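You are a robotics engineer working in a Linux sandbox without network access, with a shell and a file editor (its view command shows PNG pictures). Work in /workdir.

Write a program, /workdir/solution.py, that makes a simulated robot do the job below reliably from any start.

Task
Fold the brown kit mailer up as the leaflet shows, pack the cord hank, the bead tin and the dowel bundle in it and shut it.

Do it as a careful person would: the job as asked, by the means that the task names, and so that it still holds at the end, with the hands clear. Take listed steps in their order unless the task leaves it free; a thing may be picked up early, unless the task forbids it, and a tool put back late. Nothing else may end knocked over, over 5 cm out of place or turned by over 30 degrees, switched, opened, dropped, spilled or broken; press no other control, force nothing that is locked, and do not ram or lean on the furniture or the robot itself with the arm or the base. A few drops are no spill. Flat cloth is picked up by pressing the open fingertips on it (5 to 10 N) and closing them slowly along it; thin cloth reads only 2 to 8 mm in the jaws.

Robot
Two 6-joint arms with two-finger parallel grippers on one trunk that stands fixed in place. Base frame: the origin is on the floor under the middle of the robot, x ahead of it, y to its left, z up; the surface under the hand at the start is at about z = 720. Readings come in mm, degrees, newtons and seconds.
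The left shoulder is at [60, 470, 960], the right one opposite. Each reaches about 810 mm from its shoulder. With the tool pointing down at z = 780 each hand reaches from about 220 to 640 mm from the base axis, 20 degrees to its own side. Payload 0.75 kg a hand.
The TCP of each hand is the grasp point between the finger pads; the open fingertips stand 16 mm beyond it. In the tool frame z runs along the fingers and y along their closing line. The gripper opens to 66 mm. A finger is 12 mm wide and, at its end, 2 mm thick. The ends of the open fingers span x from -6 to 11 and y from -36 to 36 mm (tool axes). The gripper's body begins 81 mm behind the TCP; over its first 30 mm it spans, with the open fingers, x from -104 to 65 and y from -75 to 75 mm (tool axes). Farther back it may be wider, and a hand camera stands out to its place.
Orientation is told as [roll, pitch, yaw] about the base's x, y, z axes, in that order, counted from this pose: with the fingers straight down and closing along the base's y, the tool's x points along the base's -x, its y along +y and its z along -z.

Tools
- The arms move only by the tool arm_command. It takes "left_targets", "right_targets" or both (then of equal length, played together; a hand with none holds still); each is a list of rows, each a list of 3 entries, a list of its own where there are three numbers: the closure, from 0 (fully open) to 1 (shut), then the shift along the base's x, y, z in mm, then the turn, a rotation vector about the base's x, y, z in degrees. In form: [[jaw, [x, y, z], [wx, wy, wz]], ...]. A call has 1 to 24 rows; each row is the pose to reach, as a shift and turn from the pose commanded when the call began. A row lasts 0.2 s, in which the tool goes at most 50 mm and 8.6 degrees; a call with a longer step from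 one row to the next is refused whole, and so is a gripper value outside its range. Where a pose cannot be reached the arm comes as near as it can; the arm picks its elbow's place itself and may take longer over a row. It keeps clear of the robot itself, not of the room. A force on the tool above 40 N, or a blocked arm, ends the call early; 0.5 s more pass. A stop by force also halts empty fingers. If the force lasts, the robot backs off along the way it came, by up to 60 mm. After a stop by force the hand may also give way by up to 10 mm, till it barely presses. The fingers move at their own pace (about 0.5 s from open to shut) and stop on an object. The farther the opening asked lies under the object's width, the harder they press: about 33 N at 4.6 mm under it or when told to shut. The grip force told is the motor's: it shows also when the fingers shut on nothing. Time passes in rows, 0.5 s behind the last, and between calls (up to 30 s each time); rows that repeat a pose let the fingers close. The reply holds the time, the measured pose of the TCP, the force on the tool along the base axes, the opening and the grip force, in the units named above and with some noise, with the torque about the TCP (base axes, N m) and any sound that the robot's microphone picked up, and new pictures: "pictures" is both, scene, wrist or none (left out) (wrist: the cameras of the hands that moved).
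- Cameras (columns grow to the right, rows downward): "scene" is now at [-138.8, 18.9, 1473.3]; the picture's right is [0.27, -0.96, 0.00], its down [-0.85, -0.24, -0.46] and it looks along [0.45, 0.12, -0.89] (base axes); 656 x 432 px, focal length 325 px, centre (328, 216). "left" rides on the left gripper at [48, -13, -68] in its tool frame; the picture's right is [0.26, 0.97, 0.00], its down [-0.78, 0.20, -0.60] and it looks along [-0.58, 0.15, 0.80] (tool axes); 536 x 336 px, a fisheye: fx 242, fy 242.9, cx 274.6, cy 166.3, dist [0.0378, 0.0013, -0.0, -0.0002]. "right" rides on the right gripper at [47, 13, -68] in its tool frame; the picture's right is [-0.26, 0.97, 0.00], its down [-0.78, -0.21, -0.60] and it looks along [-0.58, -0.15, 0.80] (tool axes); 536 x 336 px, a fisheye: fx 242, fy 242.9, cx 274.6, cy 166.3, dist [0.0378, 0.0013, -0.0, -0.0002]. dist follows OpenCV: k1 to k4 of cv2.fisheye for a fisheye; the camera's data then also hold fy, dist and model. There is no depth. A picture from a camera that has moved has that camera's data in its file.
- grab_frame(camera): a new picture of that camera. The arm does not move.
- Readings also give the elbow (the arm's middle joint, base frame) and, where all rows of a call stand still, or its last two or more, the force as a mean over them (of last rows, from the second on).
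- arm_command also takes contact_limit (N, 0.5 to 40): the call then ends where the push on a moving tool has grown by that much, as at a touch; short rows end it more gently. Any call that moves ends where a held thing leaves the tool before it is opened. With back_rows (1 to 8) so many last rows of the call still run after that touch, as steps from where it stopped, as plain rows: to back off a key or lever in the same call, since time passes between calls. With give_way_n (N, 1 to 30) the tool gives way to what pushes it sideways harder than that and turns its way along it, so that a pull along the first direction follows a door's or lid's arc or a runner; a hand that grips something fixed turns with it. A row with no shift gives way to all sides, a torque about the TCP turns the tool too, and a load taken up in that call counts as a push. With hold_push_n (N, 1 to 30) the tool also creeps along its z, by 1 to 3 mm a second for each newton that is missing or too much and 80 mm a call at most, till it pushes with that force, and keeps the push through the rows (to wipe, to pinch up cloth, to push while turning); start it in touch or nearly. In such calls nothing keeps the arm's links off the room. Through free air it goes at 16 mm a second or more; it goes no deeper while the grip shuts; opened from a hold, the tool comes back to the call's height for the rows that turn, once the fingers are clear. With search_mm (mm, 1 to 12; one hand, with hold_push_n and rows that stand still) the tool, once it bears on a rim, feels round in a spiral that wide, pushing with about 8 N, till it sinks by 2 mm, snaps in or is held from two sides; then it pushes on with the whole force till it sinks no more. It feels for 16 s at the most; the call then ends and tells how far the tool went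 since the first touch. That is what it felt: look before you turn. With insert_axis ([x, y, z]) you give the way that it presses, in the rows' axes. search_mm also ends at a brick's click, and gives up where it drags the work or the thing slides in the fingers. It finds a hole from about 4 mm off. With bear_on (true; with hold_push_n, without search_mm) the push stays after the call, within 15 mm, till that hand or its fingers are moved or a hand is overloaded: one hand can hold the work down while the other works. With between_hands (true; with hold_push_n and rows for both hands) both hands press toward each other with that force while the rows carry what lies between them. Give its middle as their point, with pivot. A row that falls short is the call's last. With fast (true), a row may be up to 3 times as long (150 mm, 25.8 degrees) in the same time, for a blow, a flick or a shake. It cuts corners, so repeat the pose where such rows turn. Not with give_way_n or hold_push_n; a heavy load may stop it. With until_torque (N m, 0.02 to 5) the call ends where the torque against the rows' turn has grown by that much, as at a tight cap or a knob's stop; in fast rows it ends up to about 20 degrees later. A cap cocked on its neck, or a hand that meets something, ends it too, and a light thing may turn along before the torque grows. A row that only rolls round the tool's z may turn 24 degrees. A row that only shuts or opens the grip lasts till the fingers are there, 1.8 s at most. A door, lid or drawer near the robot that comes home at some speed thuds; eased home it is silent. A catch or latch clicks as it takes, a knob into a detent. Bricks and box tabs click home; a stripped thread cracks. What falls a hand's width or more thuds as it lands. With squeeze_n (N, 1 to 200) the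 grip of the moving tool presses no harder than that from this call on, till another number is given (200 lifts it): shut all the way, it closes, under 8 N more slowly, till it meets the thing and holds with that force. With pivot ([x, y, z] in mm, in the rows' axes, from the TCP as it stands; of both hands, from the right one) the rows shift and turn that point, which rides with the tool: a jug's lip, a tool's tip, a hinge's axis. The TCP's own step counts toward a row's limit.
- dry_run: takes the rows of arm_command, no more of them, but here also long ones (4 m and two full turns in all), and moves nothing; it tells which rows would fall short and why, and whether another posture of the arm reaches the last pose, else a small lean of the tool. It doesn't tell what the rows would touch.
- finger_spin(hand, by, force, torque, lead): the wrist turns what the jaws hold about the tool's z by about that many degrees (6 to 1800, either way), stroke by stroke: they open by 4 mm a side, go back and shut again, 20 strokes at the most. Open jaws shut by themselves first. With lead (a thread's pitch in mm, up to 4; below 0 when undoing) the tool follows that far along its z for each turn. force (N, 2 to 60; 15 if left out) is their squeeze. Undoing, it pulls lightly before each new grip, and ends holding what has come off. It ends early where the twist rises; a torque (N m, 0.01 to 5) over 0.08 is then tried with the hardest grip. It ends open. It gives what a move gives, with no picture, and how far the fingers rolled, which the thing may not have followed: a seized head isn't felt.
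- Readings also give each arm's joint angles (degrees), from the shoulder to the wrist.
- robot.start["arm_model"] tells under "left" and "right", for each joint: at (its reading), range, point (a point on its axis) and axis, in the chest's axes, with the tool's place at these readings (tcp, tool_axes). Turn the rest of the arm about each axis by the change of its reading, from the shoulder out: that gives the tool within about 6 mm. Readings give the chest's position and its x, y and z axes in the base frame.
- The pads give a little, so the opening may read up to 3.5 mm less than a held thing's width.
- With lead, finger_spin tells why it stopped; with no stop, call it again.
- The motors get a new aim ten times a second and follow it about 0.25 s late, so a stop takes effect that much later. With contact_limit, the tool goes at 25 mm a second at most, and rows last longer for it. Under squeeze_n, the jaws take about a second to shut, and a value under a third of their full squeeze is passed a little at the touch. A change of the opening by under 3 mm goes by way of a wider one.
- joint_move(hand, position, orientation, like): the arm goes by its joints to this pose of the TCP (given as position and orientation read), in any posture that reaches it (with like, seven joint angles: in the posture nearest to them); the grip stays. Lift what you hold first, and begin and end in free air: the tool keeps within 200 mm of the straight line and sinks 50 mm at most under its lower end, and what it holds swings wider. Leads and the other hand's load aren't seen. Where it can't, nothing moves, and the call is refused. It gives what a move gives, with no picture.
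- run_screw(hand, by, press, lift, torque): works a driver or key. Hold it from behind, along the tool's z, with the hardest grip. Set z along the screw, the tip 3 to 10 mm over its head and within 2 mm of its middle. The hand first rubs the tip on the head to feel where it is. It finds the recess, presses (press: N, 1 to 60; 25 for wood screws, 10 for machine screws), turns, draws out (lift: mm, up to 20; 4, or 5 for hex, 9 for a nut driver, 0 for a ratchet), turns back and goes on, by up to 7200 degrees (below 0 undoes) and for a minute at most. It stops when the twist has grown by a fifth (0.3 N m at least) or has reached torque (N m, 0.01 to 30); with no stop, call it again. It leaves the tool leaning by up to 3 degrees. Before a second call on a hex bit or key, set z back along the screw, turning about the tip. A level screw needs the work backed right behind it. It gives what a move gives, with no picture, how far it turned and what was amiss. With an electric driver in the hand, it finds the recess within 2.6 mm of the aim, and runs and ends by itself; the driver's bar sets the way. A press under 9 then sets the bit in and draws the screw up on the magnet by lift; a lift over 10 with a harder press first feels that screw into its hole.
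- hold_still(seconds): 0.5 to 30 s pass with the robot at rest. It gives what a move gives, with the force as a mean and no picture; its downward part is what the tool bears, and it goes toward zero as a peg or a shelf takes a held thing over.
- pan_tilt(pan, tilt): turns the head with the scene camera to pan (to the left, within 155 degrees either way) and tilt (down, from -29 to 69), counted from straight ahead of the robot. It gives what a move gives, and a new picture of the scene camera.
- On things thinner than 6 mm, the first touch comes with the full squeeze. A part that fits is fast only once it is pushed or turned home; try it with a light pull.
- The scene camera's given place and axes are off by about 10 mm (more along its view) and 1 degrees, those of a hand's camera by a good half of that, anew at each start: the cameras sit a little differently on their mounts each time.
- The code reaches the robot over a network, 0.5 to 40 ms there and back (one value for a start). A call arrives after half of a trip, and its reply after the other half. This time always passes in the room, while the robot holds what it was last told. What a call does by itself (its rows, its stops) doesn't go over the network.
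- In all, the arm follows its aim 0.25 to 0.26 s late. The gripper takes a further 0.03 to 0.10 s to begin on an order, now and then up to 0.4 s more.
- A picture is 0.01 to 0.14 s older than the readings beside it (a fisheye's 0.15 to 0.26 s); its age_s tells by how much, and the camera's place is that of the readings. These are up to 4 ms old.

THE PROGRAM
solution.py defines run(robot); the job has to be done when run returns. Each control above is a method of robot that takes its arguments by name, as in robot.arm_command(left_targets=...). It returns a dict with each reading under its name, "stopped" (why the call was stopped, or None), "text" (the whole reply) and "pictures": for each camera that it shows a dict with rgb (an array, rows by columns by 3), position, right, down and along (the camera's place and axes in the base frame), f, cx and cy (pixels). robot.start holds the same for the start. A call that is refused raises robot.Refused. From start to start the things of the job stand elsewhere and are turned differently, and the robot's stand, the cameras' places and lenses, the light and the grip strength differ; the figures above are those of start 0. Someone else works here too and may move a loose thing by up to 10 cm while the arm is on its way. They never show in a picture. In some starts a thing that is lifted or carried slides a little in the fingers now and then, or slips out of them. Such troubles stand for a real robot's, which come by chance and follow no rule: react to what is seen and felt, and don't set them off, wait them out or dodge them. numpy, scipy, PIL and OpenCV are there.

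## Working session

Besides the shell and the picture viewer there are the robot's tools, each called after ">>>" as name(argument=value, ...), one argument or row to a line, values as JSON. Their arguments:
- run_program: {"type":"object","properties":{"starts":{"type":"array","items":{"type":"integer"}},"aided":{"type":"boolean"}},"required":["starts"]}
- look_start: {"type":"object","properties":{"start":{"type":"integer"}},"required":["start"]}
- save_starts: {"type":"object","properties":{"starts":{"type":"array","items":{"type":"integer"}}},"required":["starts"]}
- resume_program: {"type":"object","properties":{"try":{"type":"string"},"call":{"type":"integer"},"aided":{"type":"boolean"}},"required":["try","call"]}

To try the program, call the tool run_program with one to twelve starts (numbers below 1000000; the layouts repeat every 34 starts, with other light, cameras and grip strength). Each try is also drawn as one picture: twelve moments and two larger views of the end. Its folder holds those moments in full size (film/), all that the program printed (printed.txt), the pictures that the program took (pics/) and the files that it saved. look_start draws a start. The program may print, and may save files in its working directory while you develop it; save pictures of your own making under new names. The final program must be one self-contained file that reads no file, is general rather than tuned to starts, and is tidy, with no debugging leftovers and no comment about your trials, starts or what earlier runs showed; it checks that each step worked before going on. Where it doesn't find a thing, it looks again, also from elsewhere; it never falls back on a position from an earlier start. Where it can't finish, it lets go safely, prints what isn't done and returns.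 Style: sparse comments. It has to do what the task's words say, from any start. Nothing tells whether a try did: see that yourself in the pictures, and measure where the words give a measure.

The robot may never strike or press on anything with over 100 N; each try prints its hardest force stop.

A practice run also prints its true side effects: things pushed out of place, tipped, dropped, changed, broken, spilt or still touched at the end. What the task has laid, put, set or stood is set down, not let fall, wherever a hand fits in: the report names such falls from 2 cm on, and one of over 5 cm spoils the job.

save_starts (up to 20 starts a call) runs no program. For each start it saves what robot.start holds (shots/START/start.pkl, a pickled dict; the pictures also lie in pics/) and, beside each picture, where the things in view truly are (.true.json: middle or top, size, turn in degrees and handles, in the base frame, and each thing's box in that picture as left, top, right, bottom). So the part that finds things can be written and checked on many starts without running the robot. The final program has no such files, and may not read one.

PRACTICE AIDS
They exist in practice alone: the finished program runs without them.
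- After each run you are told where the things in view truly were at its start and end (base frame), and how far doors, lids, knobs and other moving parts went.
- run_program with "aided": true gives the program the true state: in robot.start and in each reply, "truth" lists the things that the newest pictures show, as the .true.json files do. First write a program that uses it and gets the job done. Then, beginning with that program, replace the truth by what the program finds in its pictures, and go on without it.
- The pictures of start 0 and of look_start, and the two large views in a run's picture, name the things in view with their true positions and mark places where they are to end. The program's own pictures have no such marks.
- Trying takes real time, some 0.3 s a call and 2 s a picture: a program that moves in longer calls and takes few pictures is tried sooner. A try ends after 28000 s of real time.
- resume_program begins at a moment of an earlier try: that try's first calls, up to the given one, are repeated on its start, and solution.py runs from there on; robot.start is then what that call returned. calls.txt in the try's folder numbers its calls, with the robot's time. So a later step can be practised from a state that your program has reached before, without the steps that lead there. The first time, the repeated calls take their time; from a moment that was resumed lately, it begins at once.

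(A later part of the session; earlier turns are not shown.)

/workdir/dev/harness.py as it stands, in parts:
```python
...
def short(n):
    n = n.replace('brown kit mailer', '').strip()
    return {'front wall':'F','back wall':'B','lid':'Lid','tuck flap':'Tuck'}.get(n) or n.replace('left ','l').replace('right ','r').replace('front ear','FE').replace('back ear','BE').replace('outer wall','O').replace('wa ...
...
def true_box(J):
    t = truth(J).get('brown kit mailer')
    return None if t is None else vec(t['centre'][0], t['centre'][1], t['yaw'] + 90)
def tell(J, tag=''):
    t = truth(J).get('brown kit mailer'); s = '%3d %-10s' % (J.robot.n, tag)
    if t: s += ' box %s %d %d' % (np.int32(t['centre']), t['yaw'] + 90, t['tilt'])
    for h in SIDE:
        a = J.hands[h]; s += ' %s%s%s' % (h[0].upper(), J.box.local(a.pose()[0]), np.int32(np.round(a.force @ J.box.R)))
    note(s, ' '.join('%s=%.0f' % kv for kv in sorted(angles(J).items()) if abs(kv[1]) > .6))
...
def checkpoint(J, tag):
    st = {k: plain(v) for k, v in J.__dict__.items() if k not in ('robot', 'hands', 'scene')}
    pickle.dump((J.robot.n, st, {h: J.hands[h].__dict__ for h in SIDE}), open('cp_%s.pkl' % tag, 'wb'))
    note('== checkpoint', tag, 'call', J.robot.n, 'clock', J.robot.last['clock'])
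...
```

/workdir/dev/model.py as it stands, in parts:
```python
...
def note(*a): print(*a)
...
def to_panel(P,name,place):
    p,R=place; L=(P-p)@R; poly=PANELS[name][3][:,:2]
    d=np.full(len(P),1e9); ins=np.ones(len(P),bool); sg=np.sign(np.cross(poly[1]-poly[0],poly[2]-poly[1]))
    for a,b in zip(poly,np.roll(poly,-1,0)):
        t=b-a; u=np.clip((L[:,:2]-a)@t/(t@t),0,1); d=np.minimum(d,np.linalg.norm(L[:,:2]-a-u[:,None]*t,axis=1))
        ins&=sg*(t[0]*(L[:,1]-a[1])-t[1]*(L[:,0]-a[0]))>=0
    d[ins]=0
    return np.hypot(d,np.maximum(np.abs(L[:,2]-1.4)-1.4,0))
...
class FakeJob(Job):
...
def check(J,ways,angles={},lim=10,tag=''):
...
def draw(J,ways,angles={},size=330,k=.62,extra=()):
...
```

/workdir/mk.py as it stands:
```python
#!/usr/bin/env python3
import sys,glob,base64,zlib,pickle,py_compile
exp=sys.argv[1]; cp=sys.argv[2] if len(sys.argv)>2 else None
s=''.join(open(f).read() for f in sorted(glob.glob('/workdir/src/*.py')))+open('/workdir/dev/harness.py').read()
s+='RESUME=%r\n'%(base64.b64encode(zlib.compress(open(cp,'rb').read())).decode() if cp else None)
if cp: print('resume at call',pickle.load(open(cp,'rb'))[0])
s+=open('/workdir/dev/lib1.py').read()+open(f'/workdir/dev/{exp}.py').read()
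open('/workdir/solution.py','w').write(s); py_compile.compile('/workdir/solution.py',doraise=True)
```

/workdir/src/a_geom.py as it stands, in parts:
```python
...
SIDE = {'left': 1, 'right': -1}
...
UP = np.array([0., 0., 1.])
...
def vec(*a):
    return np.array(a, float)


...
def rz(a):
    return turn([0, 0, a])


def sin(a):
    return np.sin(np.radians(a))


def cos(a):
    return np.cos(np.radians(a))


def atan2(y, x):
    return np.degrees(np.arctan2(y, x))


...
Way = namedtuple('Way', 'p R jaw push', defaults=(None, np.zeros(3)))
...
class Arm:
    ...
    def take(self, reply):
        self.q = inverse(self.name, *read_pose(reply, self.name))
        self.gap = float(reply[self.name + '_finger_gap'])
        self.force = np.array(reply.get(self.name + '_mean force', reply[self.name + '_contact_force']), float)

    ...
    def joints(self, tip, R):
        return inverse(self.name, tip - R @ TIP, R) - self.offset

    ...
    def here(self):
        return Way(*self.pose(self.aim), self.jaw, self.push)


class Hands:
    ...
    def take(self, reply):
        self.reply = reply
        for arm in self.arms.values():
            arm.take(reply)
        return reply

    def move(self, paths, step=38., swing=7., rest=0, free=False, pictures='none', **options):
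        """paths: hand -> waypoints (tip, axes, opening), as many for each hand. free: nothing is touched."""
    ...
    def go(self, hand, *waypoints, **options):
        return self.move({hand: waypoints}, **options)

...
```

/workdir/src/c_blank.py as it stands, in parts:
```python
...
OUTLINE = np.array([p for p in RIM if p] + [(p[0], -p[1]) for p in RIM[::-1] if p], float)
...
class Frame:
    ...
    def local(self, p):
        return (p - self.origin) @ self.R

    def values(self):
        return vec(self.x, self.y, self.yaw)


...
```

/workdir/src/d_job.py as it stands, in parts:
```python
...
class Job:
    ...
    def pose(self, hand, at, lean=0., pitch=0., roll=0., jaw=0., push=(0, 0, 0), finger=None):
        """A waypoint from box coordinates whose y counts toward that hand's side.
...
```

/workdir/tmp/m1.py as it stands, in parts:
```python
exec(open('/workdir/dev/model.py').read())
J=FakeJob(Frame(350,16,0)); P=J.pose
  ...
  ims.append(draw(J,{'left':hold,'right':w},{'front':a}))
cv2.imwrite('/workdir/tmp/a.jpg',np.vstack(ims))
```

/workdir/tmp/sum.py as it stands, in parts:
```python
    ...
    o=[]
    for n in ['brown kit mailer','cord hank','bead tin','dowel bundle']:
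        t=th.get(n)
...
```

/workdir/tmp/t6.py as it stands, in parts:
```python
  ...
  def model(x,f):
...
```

```bash
cd /workdir; cut -c1-300 $(ls -d runs/* | tail -1)/out.txt
```

```text
 14 hold       box [343  16 721] -1 0 L[ 9.9 34.9  3.2][-8  9 21] R[  -1.1 -139.4  100.5][ 5  5 -5] 
   edge [-77.1 138.    0.3] -0.6845302163770157
 19 arc15      box [344  16 721] -1 0 L[10.3 35.1  3.2][-6  9 21] R[ -77.9 -109.1    9.8][ 1 -8 -8] rFE=8
       [-77.8 137.    7. ] angle 9 r -0.4 t 1.5
 20 arc24      box [344  16 721] -2 0 L[11.1 35.8  3.1][-6  7 20] R[ -78.8 -106.6   17.3][  0 -10  -7] rFE=16
       [-78.8 134.5  14.6] angle 19 r -1.0 t 2.4
 21 arc34      box [344  16 721] -2 0 L[11.2 35.8  3.1][-1  3 20] R[ -78.7 -103.    26.2][  0 -11  -4] rFE=27
       [-78.7 130.9  23.5] angle 31 r -0.5 t 3.1
 22 arc45      box [344  16 721] -2 0 L[11.4 35.9  3.1][-1  2 20] R[-78.2 -97.5  34.6][ -1 -11   1] rFE=39
       [-78.2 125.3  31.9] angle 43 r 0.0 t 3.7
 23 arc57      box [344  16 721] -2 0 L[11.5 36.   3. ][-1  3 20] R[-78.2 -88.4  43.7][ -5 -17  14] rFE=53
       [-78.3 116.3  40.9] angle 58 r 1.2 t 4.1
 24 arc72      box [344  16 721] -2 0 L[11.5 35.8  3.1][ 0  3 19] R[-77.6 -69.1  53.8][ -2 -10  17] rFE=80
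       [-77.5  96.9  50.3] angle 82 r 3.5 t 4.1
 25 90         box [344  16 721] -2 0 L[11.5 35.7  3.1][ 0  3 18] R[-76.9 -48.9  54. ][-2 -2 16] rFE=104
       [-76.8  76.6  49.9]
 26 to116      box [344  16 721] -2 0 L[11.5 35.7  3.1][-2  4 21] R[-78.2 -46.   34.3][ -5 -11   3] rFE=117
 27    back 0  box [344  16 721] -2 0 L[11.5 35.7  3.1][-1  4 19] R[ -75.9 -107.4   38.1][ 5  8 -5] rFE=59
 29 to116      box [344  16 721] -2 0 L[11.5 35.7  3.1][-2  4 19] R[-76.5 -45.9  34.3][ -4 -10   3] rFE=118
 31    back 4  box [344  16 721] -2 0 L[11.5 35.6  3.2][-1  3 20] R[ -75.  -107.1   38.8][ 5  9 -6] rFE=68
 33 to116      box [344  16 721] -2 0 L[11.5 35.6  3.2][-2  3 18] R[-76.3 -46.5  35.2][-4 -9  3] rFE=116
 35    back 10 box [344  16 721] -2 0 L[11.6 35.5  3.2][-2  4 18] R[ -75.1 -107.4   38.5][ 5  9 -5] rFE=70
 37 to116      box [344  16 721] -2 0 L[11.6 35.5  3.2][-2  3 18] R[-76.8 -47.1  34.6][ -4 -10   3] rFE=116
 39    back 30 box [345  16 721] -2 0 L[11.8 35.1  3.2][-2  3 18] R[ -76.3 -107.2   37.3][ 6  9 -6] rFE=70
 41 to116      box [345  16 721] -2 0 L[11.8 35.1  3.2][-1  3 19] R[-76.8 -46.9  34.4][ -3 -10   3] rFE=116
 44    back 60 box [345  16 721] -2 0 L[12.1 34.8  3.2][-1  3 17] R[ -75.7 -107.3   39.1][ 5  9 -5] rFE=71
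 46 to116      box [345  16 721] -2 0 L[12.1 34.8  3.2][-1  2 17] R[-77.5 -46.2  34.9][ -3 -10   3] rFE=117
 51    back 120 box [345  16 721] -2 0 L[12.  34.5  3.1][-1  3 17] R[ -76.2 -107.3   38.3][ 5  9 -6] rFE=72
   edge [ 78.6 142.3  -0.4] -1.2774254195052663
 57 arc15      box [345  16 721] -2 0 L[12.1 34.8  3. ][-1  3 18] R[  78.  -114.7    7.5][ 3 -8 -8] rBE=6
       [ 77.9 142.6   4.6] angle 6 r 0.6 t 1.5
 58 arc21      box [345  16 721] -2 0 L[12.2 35.   3.1][-1  3 18] R[  78.8 -113.6   12.8][ 3 -9 -7] rBE=12
       [ 78.7 141.4  10.1] angle 12 r 0.3 t 2.8
 59 arc27      box [345  16 721] -2 0 L[12.6 34.9  3.1][-1  3 17] R[  79.3 -110.6   22. ][  1 -10  -4] rBE=23
       [ 79.2 138.5  19.2] angle 23 r 0.3 t 4.1
 60 arc37      box [345  16 721] -2 0 L[12.7 35.   3. ][-1  4 18] R[  79.8 -103.5   34.5][  0 -12   1] rBE=39
       [ 79.8 131.4  31.4] angle 38 r 0.4 t 4.8
 61 arc53      box [345  16 721] -2 0 L[12.7 35.   3.1][-1  1 18] R[ 79.8 -85.2  50. ][ -4 -13  10] rBE=67
       [ 80.1 113.   46.5] angle 64 r 0.7 t 4.8
 62 arc79      box [345  16 721] -2 0 L[12.7 34.9  3.1][-1  2 17] R[ 80.1 -67.4  53.8][ -2 -10  12] rBE=89
       [80.3 95.2 50.5] angle 84 r -0.3 t 3.1
 63 90         box [345  16 721] -2 0 L[12.7 34.9  3.1][-2  3 17] R[ 80.4 -56.4  53.1][-3 -5 12] rBE=102
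       [80.6 84.2 49.5]
 64 to116      box [345  16 721] -2 0 L[12.6 34.9  3.1][ 0  3 19] R[ 74.1 -43.3  35.5][ -9 -12   3] rBE=127
 65    back 0  box [345  16 721] -2 0 L[12.6 34.9  3.1][ 0  4 18] R[  79.3 -108.5   32.2][ 9 11 -5] rBE=63
 67 to116      box [345  16 721] -2 0 L[12.6 34.9  3.1][ 0  2 18] R[ 75.  -43.   35.8][-10 -13   3] rBE=128
 68    back 0  box [345  16 721] -2 0 L[12.6 34.9  3.1][-2  3 18] R[  78.6 -108.1   33.3][10 11 -6] rBE=66
 70 to116      box [345  16 721] -2 0 L[12.6 34.9  3.1][-1  1 17] R[ 74.5 -42.8  36.3][-11 -12   2] rBE=127
 71    back 0  box [345  16 721] -2 0 L[12.6 34.9  3.1][-1  3 17] R[  79.1 -107.6   33.4][11 10 -5] rBE=68
 73 to116      box [345  16 721] -2 0 L[12.6 34.9  3. ][ 0  2 17] R[ 74.8 -42.5  36.5][ -9 -13   3] rBE=128
 74    back 0  box [345  16 721] -2 0 L[12.6 34.8  3. ][ 0  3 16] R[  79.9 -108.5   33.7][11 10 -6] rBE=70
```

```bash
cd /workdir && cat > tmp/lay.py <<'EOF'
import json,glob
exec(open('/workdir/dev/model.py').read())
tiles=[]
for s in range(34):
    T={}
    for f in glob.glob(f'shots/{s}/pics/*.true.json'):
        for t in json.load(open(f))['things']: T[t['name']]=t
    m=T['brown kit mailer']; B=Frame(m['centre'][0],m['centre'][1],m['yaw']+90)
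    im=np.full((215,300,3),255,np.uint8); k=.3
    def px(P): P=np.atleast_2d(P); return np.int32(np.c_[150-k*P[:,1],230-k*P[:,0]]*16)
    cv2.fillPoly(im,[px(B(np.c_[OUTLINE,np.zeros(len(OUTLINE))]))],(110,160,200),cv2.LINE_AA,4)
    cv2.polylines(im,[px(Frame(345,0,0)(np.c_[OUTLINE,np.zeros(len(OUTLINE))]))],True,(0,0,0),1,cv2.LINE_AA,4)
    oth=[]
    for n,t in T.items():
        if 'mailer' in n or 'size' not in t or 'centre' not in t: continue
        c={'cord hank':(0,100,255),'bead tin':(180,180,0),'dowel bundle':(0,160,0)}.get(n,(160,0,160))
        a,b=t['size'][:2]; P=vec(*t['centre'])+np.array([(a,b,0),(-a,b,0),(-a,-b,0),(a,-b,0)])/2@rz(t['yaw']).T
        cv2.fillPoly(im,[px(P)],c,cv2.LINE_AA,4)
        if c==(160,0,160): oth.append((n[:14],t['centre'][:2]))
    cv2.putText(im,'%d: %d %d %d'%(s,B.x,B.y,B.yaw),(3,210),0,.45,(0,0,0),1); cv2.rectangle(im,(0,0),(299,214),(128,128,128))
    tiles.append(im)
tiles+=[tiles[0]*0+255]*(35-34)
cv2.imwrite('tmp/a.jpg',np.vstack([np.hstack(tiles[i:i+5]) for i in range(0,35,5)]))
EOF
python3 tmp/lay.py
```

```text
(no output)
```

View /workdir/tmp/a.jpg

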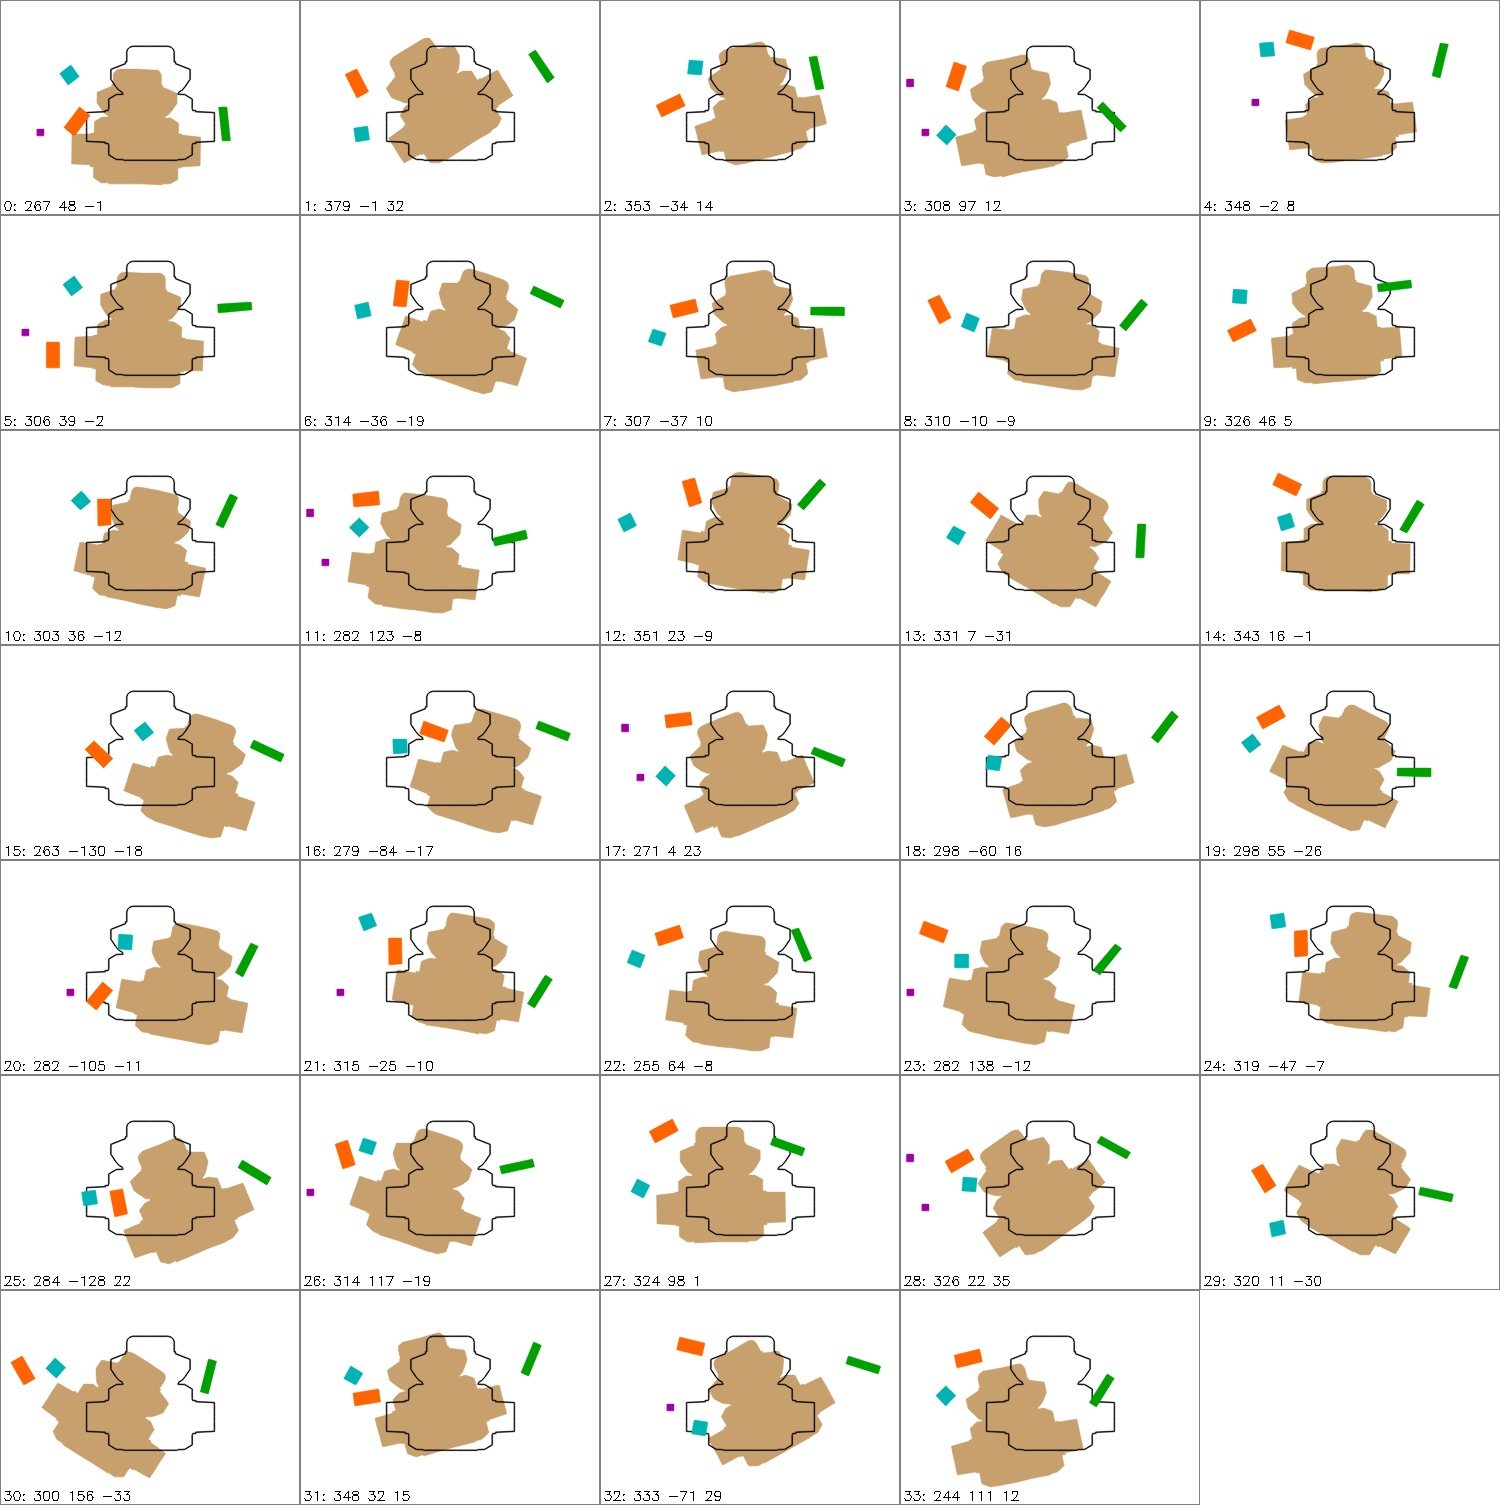

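```bash
cd /workdir && cat > tmp/m2.py <<'EOF'
exec(open('/workdir/dev/model.py').read())
J=FakeJob(Frame(335,0,0))
def pusher(b,rho=122,y=88,jaw=60,lean=45):
    n=vec(sin(b),0,-cos(b)); roll=-180+atan2(sin(b),cos(b)*sin(lean))
    return J.pose('right',vec(54+rho*cos(b),y,rho*sin(b))+4*n,lean,0,roll,jaw,finger=n+vec(0,1e-3,0)),roll
for hold in (((-10,50,3),45,20,-180),((-10,50,3),45,0,-180),((-10,50,3),35,20,-180),((-15,55,3),45,10,-90),((0,185,3),25,0,0)):
    print(hold)
    L=J.pose('left',*hold)
    for b in ((3,30,60,80,90,100,110) if hold[0][1]<100 else (60,90,120,135,150,155)):
        w,roll=pusher(b)
        check(J,{'left':L,'right':w},{'back':b,'right wing':np.interp(b,[30,80],[40,20])},tag='  b%d r%d'%(b,roll))
ims=[draw(J,{'left':J.pose('left',(-10,50,3),45,20,-180) if b<110 else J.pose('left',(0,185,3),25),'right':pusher(b)[0]},{'back':b,'right wing':25},size=400) for b in (45,95,150)]
cv2.imwrite('tmp/a.jpg',np.vstack(ims))
EOF
python3 tmp/m2.py
```

```text
((-10, 50, 3), 45, 20, -180)
  b3 r-175 |l m5 r-/table 16 rail/table 6 house/deck 20 |r m14 f+/lid 7 f+/rwing 6 r+/rwing 6 |hh 201
  b30 r-140 |l m5 r-/table 16 rail/table 6 house/deck 20 |r m26 f+/lid 5 f+/rwing 5 r+/rwing 8 |hh 184
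  b60 r-112 |l m5 r-/table 16 rail/table 6 house/deck 20 |r m33 f+/lid 4 f+/rwing 4 |hh 161
  b80 r-97 |l m5 r-/table 16 rail/table 6 house/deck 20 |r m30 f+/lid 4 f+/rwing 3 |hh 152
  b90 r-90 |l m5 r-/table 16 rail/table 6 house/deck 20 |r m28 f+/lid 3 f+/rwing 3 |hh 151
  b100 r-82 |l m5 r-/table 16 rail/table 6 house/deck 20 |r m27 f+/lid 3 f+/rwing 3 |hh 151
  b110 r-75 |l m5 r-/table 16 rail/table 6 house/deck 20 cam/lwing 4 |r m25 f+/lid 3 f+/rwing 2 |hh 152
((-10, 50, 3), 45, 0, -180)
  b3 r-175 |l m23 rail/table 18 |r m14 f+/lid 7 f+/rwing 6 r+/rwing 6 |hh 188
  b30 r-140 |l m23 rail/table 18 |r m26 f+/lid 5 f+/rwing 5 r+/rwing 8 |hh 169
  b60 r-112 |l m23 rail/table 18 |r m33 f+/lid 4 f+/rwing 4 |hh 145
  b80 r-97 |l m23 rail/table 18 cam/lbackear 6 |r m30 f+/lid 4 f+/rwing 3 |hh 145
  b90 r-90 |l m23 rail/table 18 cam/lbackear 0 cam/lwing 4 |r m28 f+/lid 3 f+/rwing 3 |hh 150
  b100 r-82 |l m23 rail/table 18 cam/lbackear 0 cam/lwing 3 wrist/lwing 7 |r m27 f+/lid 3 f+/rwing 3 |hh 152
  b110 r-75 |l m23 r+/lid 9 r+/lwing 8 rail/table 18 rail/lid 0 rail/lwing 0 cam/lbackear 0 cam/lwing 1 wrist/lwing 0 |r m25 f+/lid 3 f+/rwing 2 |hh 150
((-10, 50, 3), 35, 20, -180)
  b3 r-175 |l m-3 house/deck 20 |r m14 f+/lid 7 f+/rwing 6 r+/rwing 6 |hh 199
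  b30 r-140 |l m-3 house/deck 20 |r m26 f+/lid 5 f+/rwing 5 r+/rwing 8 |hh 178
  b60 r-112 |l m-3 house/deck 20 |r m33 f+/lid 4 f+/rwing 4 |hh 144
  b80 r-97 |l m-3 house/deck 20 |r m30 f+/lid 4 f+/rwing 3 |hh 131
  b90 r-90 |l m-3 house/deck 20 |r m28 f+/lid 3 f+/rwing 3 |hh 131
  b100 r-82 |l m-3 house/deck 20 |r m27 f+/lid 3 f+/rwing 3 |hh 132
  b110 r-75 |l m-3 house/deck 20 cam/lwing 1 |r m25 f+/lid 3 f+/rwing 2 |hh 133
((-15, 55, 3), 45, 10, -90)
  b3 r-175 |l m21 r+/table 18 house/table 1 |r m14 f+/lid 7 f+/rwing 6 r+/rwing 6 |hh 203
  b30 r-140 |l m21 r+/table 18 house/table 1 |r m26 f+/lid 5 f+/rwing 5 r+/rwing 8 |hh 174
  b60 r-112 |l m21 r+/table 18 house/table 1 |r m33 f+/lid 4 f+/rwing 4 |hh 153
  b80 r-97 |l m21 r+/table 18 house/table 1 |r m30 f+/lid 4 f+/rwing 3 |hh 152
  b90 r-90 |l m21 r+/table 18 house/table 1 |r m28 f+/lid 3 f+/rwing 3 |hh 154
  b100 r-82 |l m21 r+/table 18 rail/lwing 0 house/table 1 |r m27 f+/lid 3 f+/rwing 3 |hh 157
  b110 r-75 |l m21 r+/table 18 rail/lwing 0 house/table 1 wrist/lwing 10 |r m25 f+/lid 3 f+/rwing 2 |hh 156
((0, 185, 3), 25, 0, 0)
  b60 r-112 |l m15 |r m33 f+/lid 4 f+/rwing 4 |hh 228
  b90 r-90 |l m15 |r m28 f+/lid 3 f+/rwing 3 |hh 242
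  b120 r-67 |l m15 |r m24 f+/lid 3 f+/rwing 2 |hh 243
  b135 r-54 |l m15 |r m23 f+/lid 4 f+/rwing 2 |hh 245
  b150 r-39 |l m15 |r m25 f+/lid 4 f+/rwing 2 |hh 252
  b155 r-33 |l m15 |r m26 f+/lid 4 f+/rwing 2 |hh 255<string>:35: DeprecationWarning: Arrays of 2-dimensional vectors are deprecated. Use arrays of 3-dimensional vectors instead. (deprecated in NumPy 2.0)
```

View /workdir/tmp/a.jpg

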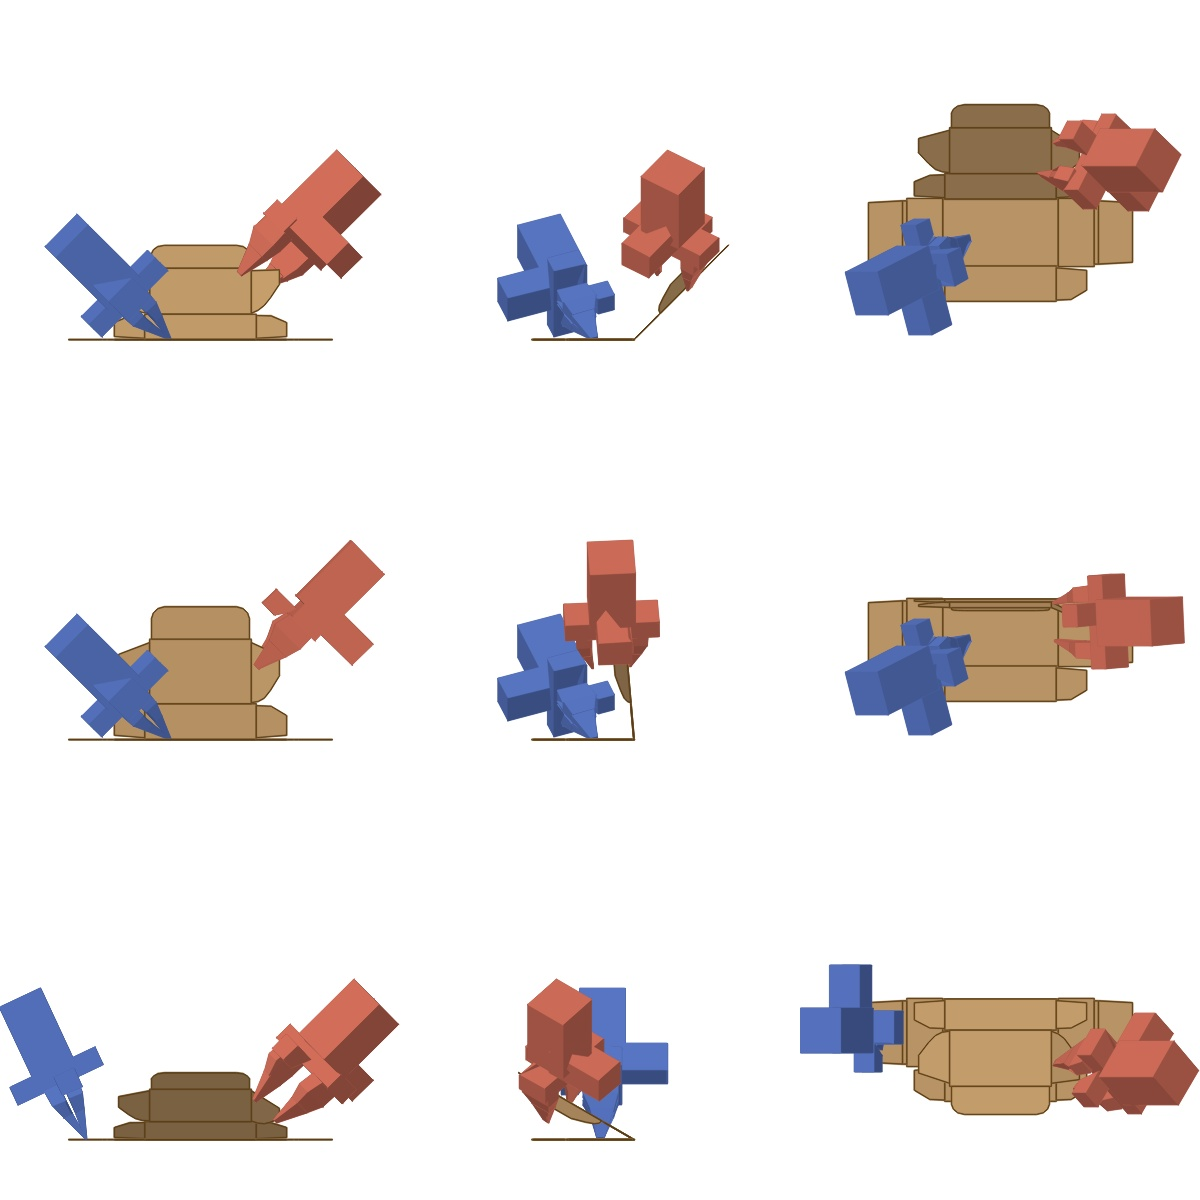

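```bash
cd /workdir && sed -i 's/sg=np.sign(np.cross(poly\[1\]-poly\[0\],poly\[2\]-poly\[1\]))/e0,e1=poly[1]-poly[0],poly[2]-poly[1]; sg=np.sign(e0[0]*e1[1]-e0[1]*e1[0])/' dev/model.py && cat > dev/lib1.py <<'EOF'
OUT=vec(0,1,0)
def tip(J,h,finger=None):
    A=J.hands[h]; p,R=A.pose(); fl=vec(1,SIDE[h],1)
    if finger is not None: p=p+R[:,1]*np.sign(R[:,1]@(J.box.R@(fl*finger)))*A.jaw/2
    return J.box.local(p)*fl
def hold(J,h,at,lean,pitch=0,roll=0,f=14,high=30):
    H=J.hands; P=J.pose
    H.go(h,P(h,(at[0],at[1],high),lean,pitch,roll),P(h,(at[0],at[1],10),lean,pitch,roll),free=True)
    H.go(h,P(h,(at[0],at[1],3),lean,pitch,roll),P(h,(at[0],at[1],3),lean,pitch,roll,push=(0,0,-f)),step=4); tell(J,'hold')
def lift(J,h,by=(0,0,30),jaw=None):
    w=J.hands[h].here(); w=w._replace(push=np.zeros(3))
    J.hands.go(h,w,w._replace(p=w.p+J.box.R@(vec(1,SIDE[h],1)*by),jaw=jaw),step=20)
def wait(J,s): J.hands.take(J.robot.hold_still(seconds=s))
def pry(J,h,hinge,u,L,att,top,f=8,jaw=56,brace=None):
    H=J.hands; hinge=vec(*hinge,0); u=vec(*u,0)
    def F(r,z,push=np.zeros(3)): return J.pose(h,hinge+r*u+z*UP,*att,jaw=jaw,push=push,finger=u)
    def where():
        p=tip(J,h,u)-hinge; return p@u,p[2]
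    H.go(h,F(L+8,40),F(L+6,7),free=True)
    H.go(h,F(L+5,3),F(L+5,-1),step=4); z0=where()[1]-.8
    H.go(h,F(L,z0),F(L,z0,-5*u),step=4); L,z=where(); note('   edge %.1f %.1f'%(L,z))
    def G(a,t):
        r,n=u*cos(a)+UP*sin(a),UP*cos(a)-u*sin(a)
        return F(L*cos(a),z0+L*sin(a),-f*r+t*n)
    a,t=0,2.5; first=[G(0,0)]
    for k in range(12):
        d=min(18,top+3-a)
        H.go(h,*first,*[G(a+d*s,t) for s in (1/3,2/3,1)],step=30); first=[]
        r,z=where(); b=atan2(z-z0,r); r=np.hypot(r,z-z0)
        tell(J,'arc%d'%(a+d)); note('      angle %.0f r %.1f t %.1f'%(b,r-L,t))
        t=np.clip(t+.08*(a+d-b)-.4,0,5); a=b
        if a>top-4 or r<L-5: break
    return a if r>L-5 else None
EOF
cat > dev/x8.py <<'EOF'
def main(J):
    H=J.hands; h='right'; P=J.pose
    H.move({'left':[P('left',(120,120,90),35,jaw=0)],h:[P(h,(150,140,70),6,jaw=56)]},free=True)
    hold(J,'left',(165,40),35,f=13)
    a=pry(J,h,(176,82),(0,1),50,(6,0,0),42)
    lift(J,h,(0,12,8)); lift(J,'left',(0,10,50)); tell(J,'pried')
    def S(y,z): return P(h,(176,y,z),45,0,-180,60,finger=OUT)
    H.move({'left':[P('left',(60,120,110),30,0,-90),P('left',(-10,70,60),40,10,-180)],h:[P(h,(150,160,130),25,0,-90,60),S(145,40)]},free=True)
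    hold(J,'left',(-10,50),40,10,-180,f=17)
    H.go(h,S(143,12),free=True); H.go(h,S(140,5),free=True); tell(J,'beside')
    checkpoint(J,'wing')
    H.go(h,S(125,4),S(114,4),step=5); tell(J,'under')
    def B(b,y=None):
        n=vec(sin(b),0,-cos(b)); roll=-180+atan2(sin(b),cos(b)*sin(45))
        return P(h,vec(54+122*cos(b),np.interp(b,[2,20],[114,88]),122*sin(b))+np.interp(b,[0,30],[0,3])*n,45,0,roll,60,finger=n+vec(0,1e-3,0))
    for part in ((6,12,20),(30,45),(60,75,90)):
        H.go(h,*[B(b) for b in part],step=15); tell(J,'b%d'%part[-1])
    wait(J,3); H.go(h,B(70),B(50),step=20); tell(J,'back')
    lift(J,'left',(0,15,25)); hold(J,'left',(-5,155),35,0,-180,f=20)
    for part in ((65,80,95),(110,125),(140,152)):
        H.go(h,*[B(b) for b in part],step=15); tell(J,'b%d'%part[-1])
    wait(J,10); tell(J,'dwelt')
    H.go(h,*[B(b) for b in (135,120,105,90,80)],step=25); tell(J,'back')
    lift(J,h,(0,70,70)); lift(J,'left',(0,40,60)); tell(J,'free')
    checkpoint(J,'back')
EOF
./mk.py x8 runs/008_start14/cp_cal.pkl
```

```text
resume at call 12
```

>>> resume_program(
  try="008_start14",
  call=12,
  aided=true,
)

```text
start 14: the program ran to its end; ended at 86 s after 33 calls; force stops 0; side effects: none; picture: runs/024_start14/film.png
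truly, at the start (base frame, mm): brown kit mailer middle [343.0, 16.0, 721.0], turned -91.0 degrees; cord hank middle [587.0, 211.0, 730.0], turned -115.0 degrees; brown kit mailer inside top [347.0, 16.0, 723.0], turned -91.0 degrees; bead tin middle [462.0, 215.0, 730.0], turned 17.0 degrees; dowel bundle middle [479.0, -205.0, 728.0], turned -31.0 degrees; brown kit mailer right back ear middle [423.0, -99.0, 721.0], turned to 0.0 degrees (shut 90.0, open 0.0); brown kit mailer right outer wall middle [341.0, -107.0, 721.0], turned to -0.0 degrees (shut 90.0, open 0.0); brown kit mailer right wall top middle [340.0, -139.0, 721.0], turned to 0.0 degrees (shut 90.0, open 0.0); brown kit mailer right inner wall middle [339.0, -171.0, 721.0], turned to 0.0 degrees (shut 90.0, open 0.0); brown kit mailer right lid wing middle [506.0, -91.0, 721.0], turned to 0.0 degrees (shut 90.0, open 0.0); brown kit mailer back wall middle [427.0, 14.0, 721.0], turned to -0.0 degrees (shut 90.0, open 0.0); brown kit mailer right front ear middle [259.0, -96.0, 721.0], turned to -0.0 degrees (shut 90.0, open 0.0); brown kit mailer left wall top middle [347.0, 171.0, 721.0], turned to 0.0 degrees (shut 90.0, open 0.0); brown kit mailer left inner wall middle [347.0, 202.0, 721.0], turned to 0.0 degrees (shut 90.0, open 0.0); brown kit mailer left outer wall middle [346.0, 138.0, 721.0], turned to -0.0 degrees (shut 90.0, open 0.0); brown kit mailer lid middle [508.0, 12.0, 721.0], turned to -0.0 degrees (shut 90.0, open 0.0)
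truly, at the end (base frame, mm): brown kit mailer middle [338.0, 19.0, 722.0], turned -92.0 degrees; cord hank middle [587.0, 211.0, 730.0], turned -115.0 degrees; brown kit mailer inside top [342.0, 19.0, 723.0], turned -92.0 degrees; bead tin middle [462.0, 215.0, 730.0], turned 17.0 degrees; dowel bundle middle [479.0, -205.0, 728.0], turned -31.0 degrees; brown kit mailer left inner wall middle [344.0, 206.0, 722.0], turned to 0.1 degrees (shut 90.0, open 0.0); brown kit mailer left wall top middle [343.0, 174.0, 722.0], turned to 0.1 degrees (shut 90.0, open 0.0); brown kit mailer left outer wall middle [342.0, 142.0, 722.0], turned to -0.1 degrees (shut 90.0, open 0.0); brown kit mailer right lid wing middle [397.0, -84.0, 832.0], turned to 20.9 degrees (shut 90.0, open 0.0); brown kit mailer left back ear middle [400.0, 131.0, 749.0], turned to -1.2 degrees (shut 90.0, open 0.0); brown kit mailer left lid wing middle [410.0, 120.0, 832.0], turned to 0.1 degrees (shut 90.0, open 0.0); brown kit mailer left front ear middle [260.0, 135.0, 722.0], turned to 0.6 degrees (shut 90.0, open 0.0); yellow cord peg middle [377.0, 367.0, 730.0], turned -90.0 degrees; brown kit mailer tuck flap middle [417.0, 17.0, 908.0], turned to 0.1 degrees (shut 90.0, open 0.0); brown kit mailer right back ear middle [393.0, -96.0, 749.0], turned to -1.2 degrees (shut 90.0, open 0.0); brown kit mailer lid middle [407.0, 17.0, 831.0], turned to 1.4 degrees (shut 90.0, open 0.0)
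truly, parts that move: brown kit mailer right back ear turns from 90 (shut) to 0 (open) degrees: 0 at the start, -7.6 to 0.1 on the way, -1.2 at the end; brown kit mailer right outer wall turns from 90 (shut) to 0 (open) degrees: -0 at the start, -0 to -0 on the way, 0 at the end; brown kit mailer right wall top turns from 90 (shut) to 0 (open) degrees: 0 at the start, 0 to 0 on the way, 0 at the end; brown kit mailer right inner wall turns from 90 (shut) to 0 (open) degrees: 0 at the start, 0 to 0 on the way, -0 at the end; brown kit mailer right lid wing turns from 90 (shut) to 0 (open) degrees: 0 at the start, 0 to 44.2 on the way, 20.9 at the end; brown kit mailer back wall turns from 90 (shut) to 0 (open) degrees: -0 at the start, -0 to 81.4 on the way, 81.4 at the end; brown kit mailer right front ear turns from 90 (shut) to 0 (open) degrees: -0 at the start, -0 to -0 on the way, 0 at the end; brown kit mailer left wall top turns from 90 (shut) to 0 (open) degrees: 0 at the start, 0 to 0.3 on the way, 0.1 at the end
```

```bash
cd /workdir; cut -c1-300 $(ls -d runs/* | tail -1)/out.txt
```

```text
 15 hold       box [343  16 722] -1 0 L[165.   39.5   1.9][ 7 -5 15] R[ 148.6 -141.1   68.1][-9 -8  1] 
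   edge 52.1 1.6
 19 arc18      box [344  16 722] -1 0 L[165.2  39.8   1.8][ 5 -1 16] R[ 178.5 -104.7   16.1][ 2 -9 -4] rW=14
      angle 14 r -0.1 t 2.5
 20 arc31      box [343  16 722] -1 0 L[165.2  39.9   1.8][ 4 -2 17] R[ 178.5 -101.6   25. ][ -5 -14   2] rW=24
      angle 24 r -0.2 t 2.5
 21 arc41      box [343  16 722] -1 0 L[165.1  39.9   1.8][ 3 -1 15] R[178.  -91.8  38.9][-10 -18   5] rW=44
      angle 43 r -0.9 t 2.7
 23 pried      box [343  16 722] -1 0 L[163.4  51.8  47. ][12 -9 -7] R[ 176.1 -106.4   38.2][17 13 -4] rW=18
 27 hold       box [343  16 721] -1 0 L[-10.2  49.2   4.9][-6  6 24] R[ 177.7 -123.3   59.7][-2 -1  4] rW=18
 29 beside     box [343  16 721] -1 0 L[-10.1  49.1   4.8][-5  8 26] R[ 176.  -118.9   26.1][-8 -5  5] rW=18
== checkpoint wing call 29 clock 47.7
 30 under      box [343  16 721] -1 0 L[-10.   49.1   4.9][-5  8 27] R[177.4 -94.6  23.3][-10  -6   4] rW=20
 31 b20        box [344  16 721] -1 0 L[-9.9 49.1  4.8][-6  8 26] R[160.9 -79.7  46.6][13  4 -9] B=6 Lid=3 rW=43
 32 b45        box [344  16 721] -1 0 L[-9.8 49.   4.8][-6  7 26] R[127.3 -86.3  87.7][13  4 -9] B=28 Lid=9 rW=42
 33 b90        box [344  16 721] -1 0 L[-9.7 49.   4.8][-5  7 26] R[ 40.7 -96.7 121.3][10  2 -4] B=74 Lid=9 rW=35
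 35 back       box [344  16 721] -1 0 L[-9.6 48.8  4.8][-5  6 26] R[111.1 -77.7 102.2][-8 -5  3] B=48 Lid=3 rW=22
 38 hold       box [338  19 722] -2 0 L[ -5.2 154.9   2.6][-2  2 24] R[112.1 -77.2 101.9][-7 -3  3] B=45 Lid=2 rW=22
 39 b95        box [338  19 722] -2 0 L[ -5.2 155.1   2.5][-4  2 26] R[ 23.4 -91.4 121.4][ 9  6 -5] Lid=5 lFE=1 rW=22
 40 b125       box [338  19 721] -2 0 L[ -5.2 155.    2.5][-4  2 24] R[-33.5 -96.2  94.7][ 2 -1  4] lFE=1 rW=22
 41 b152       box [338  19 721] -2 0 L[ -5.1 155.    2.5][-5  3 26] R[ -62.2 -103.5   47.8][2 1 7] lBE=-2 lFE=1 rBE=-2 rW=26
 42 dwelt      box [338  19 721] -2 0 L[ -5.2 154.9   2.5][-4  3 26] R[ -64.1 -104.4   45.9][2 1 5] lBE=-8 rBE=-8 rW=26
 43 back       box [338  19 722] -2 0 L[ -5.2 154.9   2.5][-4  4 26] R[ 51.3 -85.1 122.2][-6 -4  2] B=81 Lid=1 lBE=-1 rBE=-1 rW=21
 45 free       box [338  19 722] -2 0 L[ -5.5 194.2  62.7][ 6 -4 -7] R[  51.  -153.9  193.2][ 7  5 -5] Lid=1 lBE=-1 rBE=-1 rW=21
== checkpoint back call 45 clock 86.4
```

```bash
cd /workdir && cat > tmp/m2.py <<'EOF'
exec(open('/workdir/dev/model.py').read())
J=FakeJob(Frame(395,0,0)); P=J.pose
def q(h,w): return J.hands[h].joints(w.p,w.R).round()
A={'back':82,'right wing':21}
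for hold in (((15,45,3),35,10,-180),((15,45,3),40,0,-180),((10,55,3),35,15,-180),((10,60,3),35,25,0)):
    L=P('left',*hold); print(hold,q('left',L))
    for b in (0,50,95,120,150):
        r=57 if b<100 else 45; jaw=np.interp(b,[95,130],[56,24])
        w=P('right',(-54-r*cos(b),58,r*sin(b)+(0 if b<100 else 3)),np.interp(b,[95,130],[0,10]),np.interp(b,[50,130],[6,22]),-90,jaw,finger=(-1,0,0))
        check(J,{'left':L,'right':w},dict(A,front=b),tag='  b%d'%b)
print('ears')
A['front']=88
for s,name in ((-1,'front'),(1,'back')):
  for e in (0,30,60,90,125):
    r=38; o=6
    at=(s*(54-r*sin(e)+o*cos(e)),90+r*cos(e)+o*sin(e),22)
    for att in ((40,np.interp(e,[0,90],[-s*15,15]),-180),):
        w=P('right',at,*att); check(J,{'right':w},dict(A,**{'right %s ear'%name:e}),tag='%s e%d %s %s'%(name,e,att,q('right',w)))
EOF
python3 tmp/m2.py
```

```text
((15, 45, 3), 35, 10, -180) [ 44.  44.  99.  75.  17. 158.]
  b0 |l m9 cam/lbackear 6 cam/lwing 0 |r m19 |hh 43
  b50 |l m9 cam/lbackear 6 cam/lwing 0 |r m22 f-/front 0 |hh 32
  b95 |l m9 cam/lbackear 6 cam/lwing 0 |r m17 f-/front 0 |hh 38
  b120 |l m9 r+/front 5 r-/front 1 r-/lfrontear 0 rail/lfrontear 9 cam/lbackear 6 cam/lwing 0 |r m9 f-/front 0 |hh 43
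  b150 |l m9 f+/front 0 r+/front 9 f-/front 0 f-/lfrontear 6 r-/front 0 r-/lfrontear 3 cam/lbackear 6 cam/lwing 0 |r m4 f-/front 0 |hh 45
((15, 45, 3), 40, 0, -180) [ 40.  47.  94.  72.  31. 159.]
  b0 |l m16 cam/back 8 cam/lbackear 0 cam/lwing 0 |r m19 |hh 65
  b50 |l m16 cam/back 8 cam/lbackear 0 cam/lwing 0 |r m22 f-/front 0 |hh 51
  b95 |l m16 cam/back 8 cam/lbackear 0 cam/lwing 0 |r m17 f-/front 0 |hh 50
  b120 |l m16 cam/back 8 cam/lbackear 0 cam/lwing 0 |r m9 f-/front 0 |hh 58
  b150 |l m16 f+/front 3 r+/front 9 f-/front 0 f-/lfrontear 3 r-/front 0 r-/lfrontear 1 cam/back 8 cam/lbackear 0 cam/lwing 0 |r m4 f-/front 0 |hh 61
((10, 55, 3), 35, 15, -180) [ 46.  42. 104. 102.  12. 132.]
  b0 |l m4 |r m19 |hh 41
  b50 |l m4 |r m22 f-/front 0 |hh 40
  b95 |l m4 r-/lfrontear 9 rail/lfrontear 6 |r m17 f-/front 0 |hh 45
  b120 |l m4 f+/front 5 r+/front 0 r+/lfrontear 6 r-/front 0 r-/lfrontear 0 |r m9 f-/front 0 |hh 50
  b150 |l m4 f+/front 0 r+/front 9 f-/front 0 f-/lfrontear 0 r-/front 1 r-/lfrontear 0 |r m4 f-/front 0 |hh 53
((10, 60, 3), 35, 25, 0) [  49.   42.  109.  174.   12. -117.]
  b0 |l m1 house/lwing 10 |r m19 |hh 43
  b50 |l m1 house/lwing 10 cam/front 2 cam/lfrontear 2 |r m22 f-/front 0 |hh 43
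  b95 |l m1 r+/front 5 r+/lfrontear 0 r-/front 1 r-/lfrontear 2 rail/lfrontear 4 house/lwing 10 cam/front 6 cam/lfrontear 5 |r m17 f-/front 0 |hh 49
  b120 |l m1 r+/front 0 r+/lfrontear 0 f-/front 5 r-/front 0 r-/lfrontear 2 house/lwing 10 |r m9 f-/front 0 |hh 53
  b150 |l m1 f+/front 0 f+/lfrontear 0 r+/front 3 r+/lfrontear 0 f-/front 0 r-/front 9 house/lwing 10 |r m4 f-/front 0 |hh 55
ears
front e0 (40, np.float64(15.0), -180) [ 44.  31. 131. 143.  26.  89.] |r m18 f+/rfrontear 0 f-/rfrontear 0
front e30 (40, np.float64(15.0), -180) [ 42.  32. 127. 137.  25.  94.] |r m17 f+/rfrontear 0 f-/rfrontear 0
front e60 (40, np.float64(15.0), -180) [ 41.  34. 123. 132.  23.  99.] |r m15 f+/rfrontear 2 f-/rfrontear 2
front e90 (40, np.float64(15.0), -180) [ 43.  35. 119. 129.  21. 104.] |r m13 f+/rfrontear 4 f-/rfrontear 3
front e125 (40, np.float64(15.0), -180) [ 46.  36. 115. 129.  19. 106.] |r m11 f+/rfrontear 1 f-/front 4 f-/rfrontear 0 r-/front 4 r-/rfrontear 2
back e0 (40, np.float64(-15.0), -180) [ 25.  51.  81.  52.  59. 167.] |r m8 f+/rbackear 0 f-/rbackear 0 rail/rwing 9
back e30 (40, np.float64(-5.0), -180) [ 28.  43.  97.  62.  43. 157.] |r m18 f+/rbackear 0 f-/rbackear 0 rail/rwing 3
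back e60 (40, np.float64(5.0), -180) [ 33.  39. 107.  82.  30. 142.] |r m22 f+/rbackear 1 f-/rbackear 0
back e90 (40, np.float64(15.0), -180) [ 40.  37. 113. 116.  20. 114.] |r m12 f+/rbackear 4 f-/rbackear 3
back e125 (40, np.float64(15.0), -180) [ 42.  39. 109. 112.  18. 120.] |r m10 f+/rbackear 4 f-/rbackear 4 cam/rwing 7
```

```bash
cd /workdir && cat >> dev/lib1.py <<'EOF'
def cheat(J,off=(8.4,.7,.4)):
    b=true_box(J)
    if b is not None: old=J.box.values(); J.box=Frame(*(b+off)); note('   cheat',old,J.box.values())
def drag(J,goal,at=(0,150),f=9,att=(25,0,-180)):
    H=J.hands; P=J.pose
    H.move({h:[P(h,(*at,50),*att),P(h,(*at,10),*att)] for h in SIDE},free=True)
    H.move({h:[P(h,(*at,3),*att),P(h,(*at,3),*att,push=(0,0,-f))] for h in SIDE},step=4); tell(J,'press')
    spots=np.array([J.box.local(H[h].pose()[0]) for h in SIDE]); aim=goal.values()
    for k in range(4):
        J.box=Frame(*aim)
        H.move({h:[P(h,(s[0],abs(s[1]),3),*att,push=(0,0,-f))] for h,s in zip(SIDE,spots)},step=8,swing=3)
        now=np.array([H[h].pose()[0] for h in SIDE]); d,d0=now[0]-now[1],spots[0]-spots[1]
        yaw=atan2(d[1],d[0])-atan2(d0[1],d0[0]); c=now.mean(0)-rz(yaw)@spots.mean(0)
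        J.box=Frame(c[0],c[1],yaw); tell(J,'drag'); note('    ',J.box.values())
        miss=goal.values()-J.box.values()
        if np.abs(miss*(1,1,2)).max()<3: break
        aim=aim+.8*miss
    H.move({h:[Way(*H[h].pose(),0,vec(0,0,-f)),Way(*H[h].pose(),0),Way(H[h].pose()[0]+25*UP,H[h].pose()[1],0)] for h in SIDE},step=12); tell(J,'dragged')
EOF
cat > dev/x9.py <<'EOF'
def main(J):
    H=J.hands; h='right'; P=J.pose; cheat(J)
    H.go(h,P(h,(0,190,120),25,0,-180),free=True)
    drag(J,Frame(403,10,0)); cheat(J)
    H.move({'left':[P('left',(-10,130,90),35,5,-180),P('left',(-10,60,50),40,5,-180)],h:[P(h,(-40,130,80),15,0,-135,30),P(h,(-119,58,40),0,6,-90,56,finger=(-1,0,0))]},free=True)
    hold(J,'left',(-10,45),40,5,-180,f=18)
    checkpoint(J,'front0')
    a=pry(J,h,(-54,58),(-1,0),57,(0,6,-90),95)
    wait(J,3); lift(J,h,(-8,0,12)); tell(J,'pried')
    lift(J,'left',(0,15,25)); hold(J,'left',(-5,158),30,0,-180,f=20)
    def G(b,r=44,o=3):
        jaw=np.interp(b,[95,130],[56,26])
        return P(h,(-54-r*cos(b)-o*sin(b),50,1.4+r*sin(b)-o*cos(b)),np.interp(b,[95,130],[0,5]),np.interp(b,[70,130],[6,20]),-90,jaw,push=4*vec(sin(b),0,cos(b)),finger=(-1,0,0))
    H.go(h,P(h,(-105,50,62),0,6,-90,56,finger=(-1,0,0)),P(h,(-105,50,32),0,6,-90,56,finger=(-1,0,0)),free=True); tell(J,'behind')
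    for part in ((70,85),(100,115,130),(140,150)):
        H.go(h,*[G(b) for b in part],step=12); tell(J,'b%d'%part[-1])
    wait(J,10); tell(J,'dwelt')
    H.go(h,*[G(b)._replace(push=np.zeros(3)) for b in (135,120,105,90,75)],step=25); tell(J,'back')
    lift(J,h,(0,0,45)); tell(J,'free')
    checkpoint(J,'front')
EOF
./mk.py x9 runs/024_start14/cp_back.pkl
```

```text
resume at call 45
```

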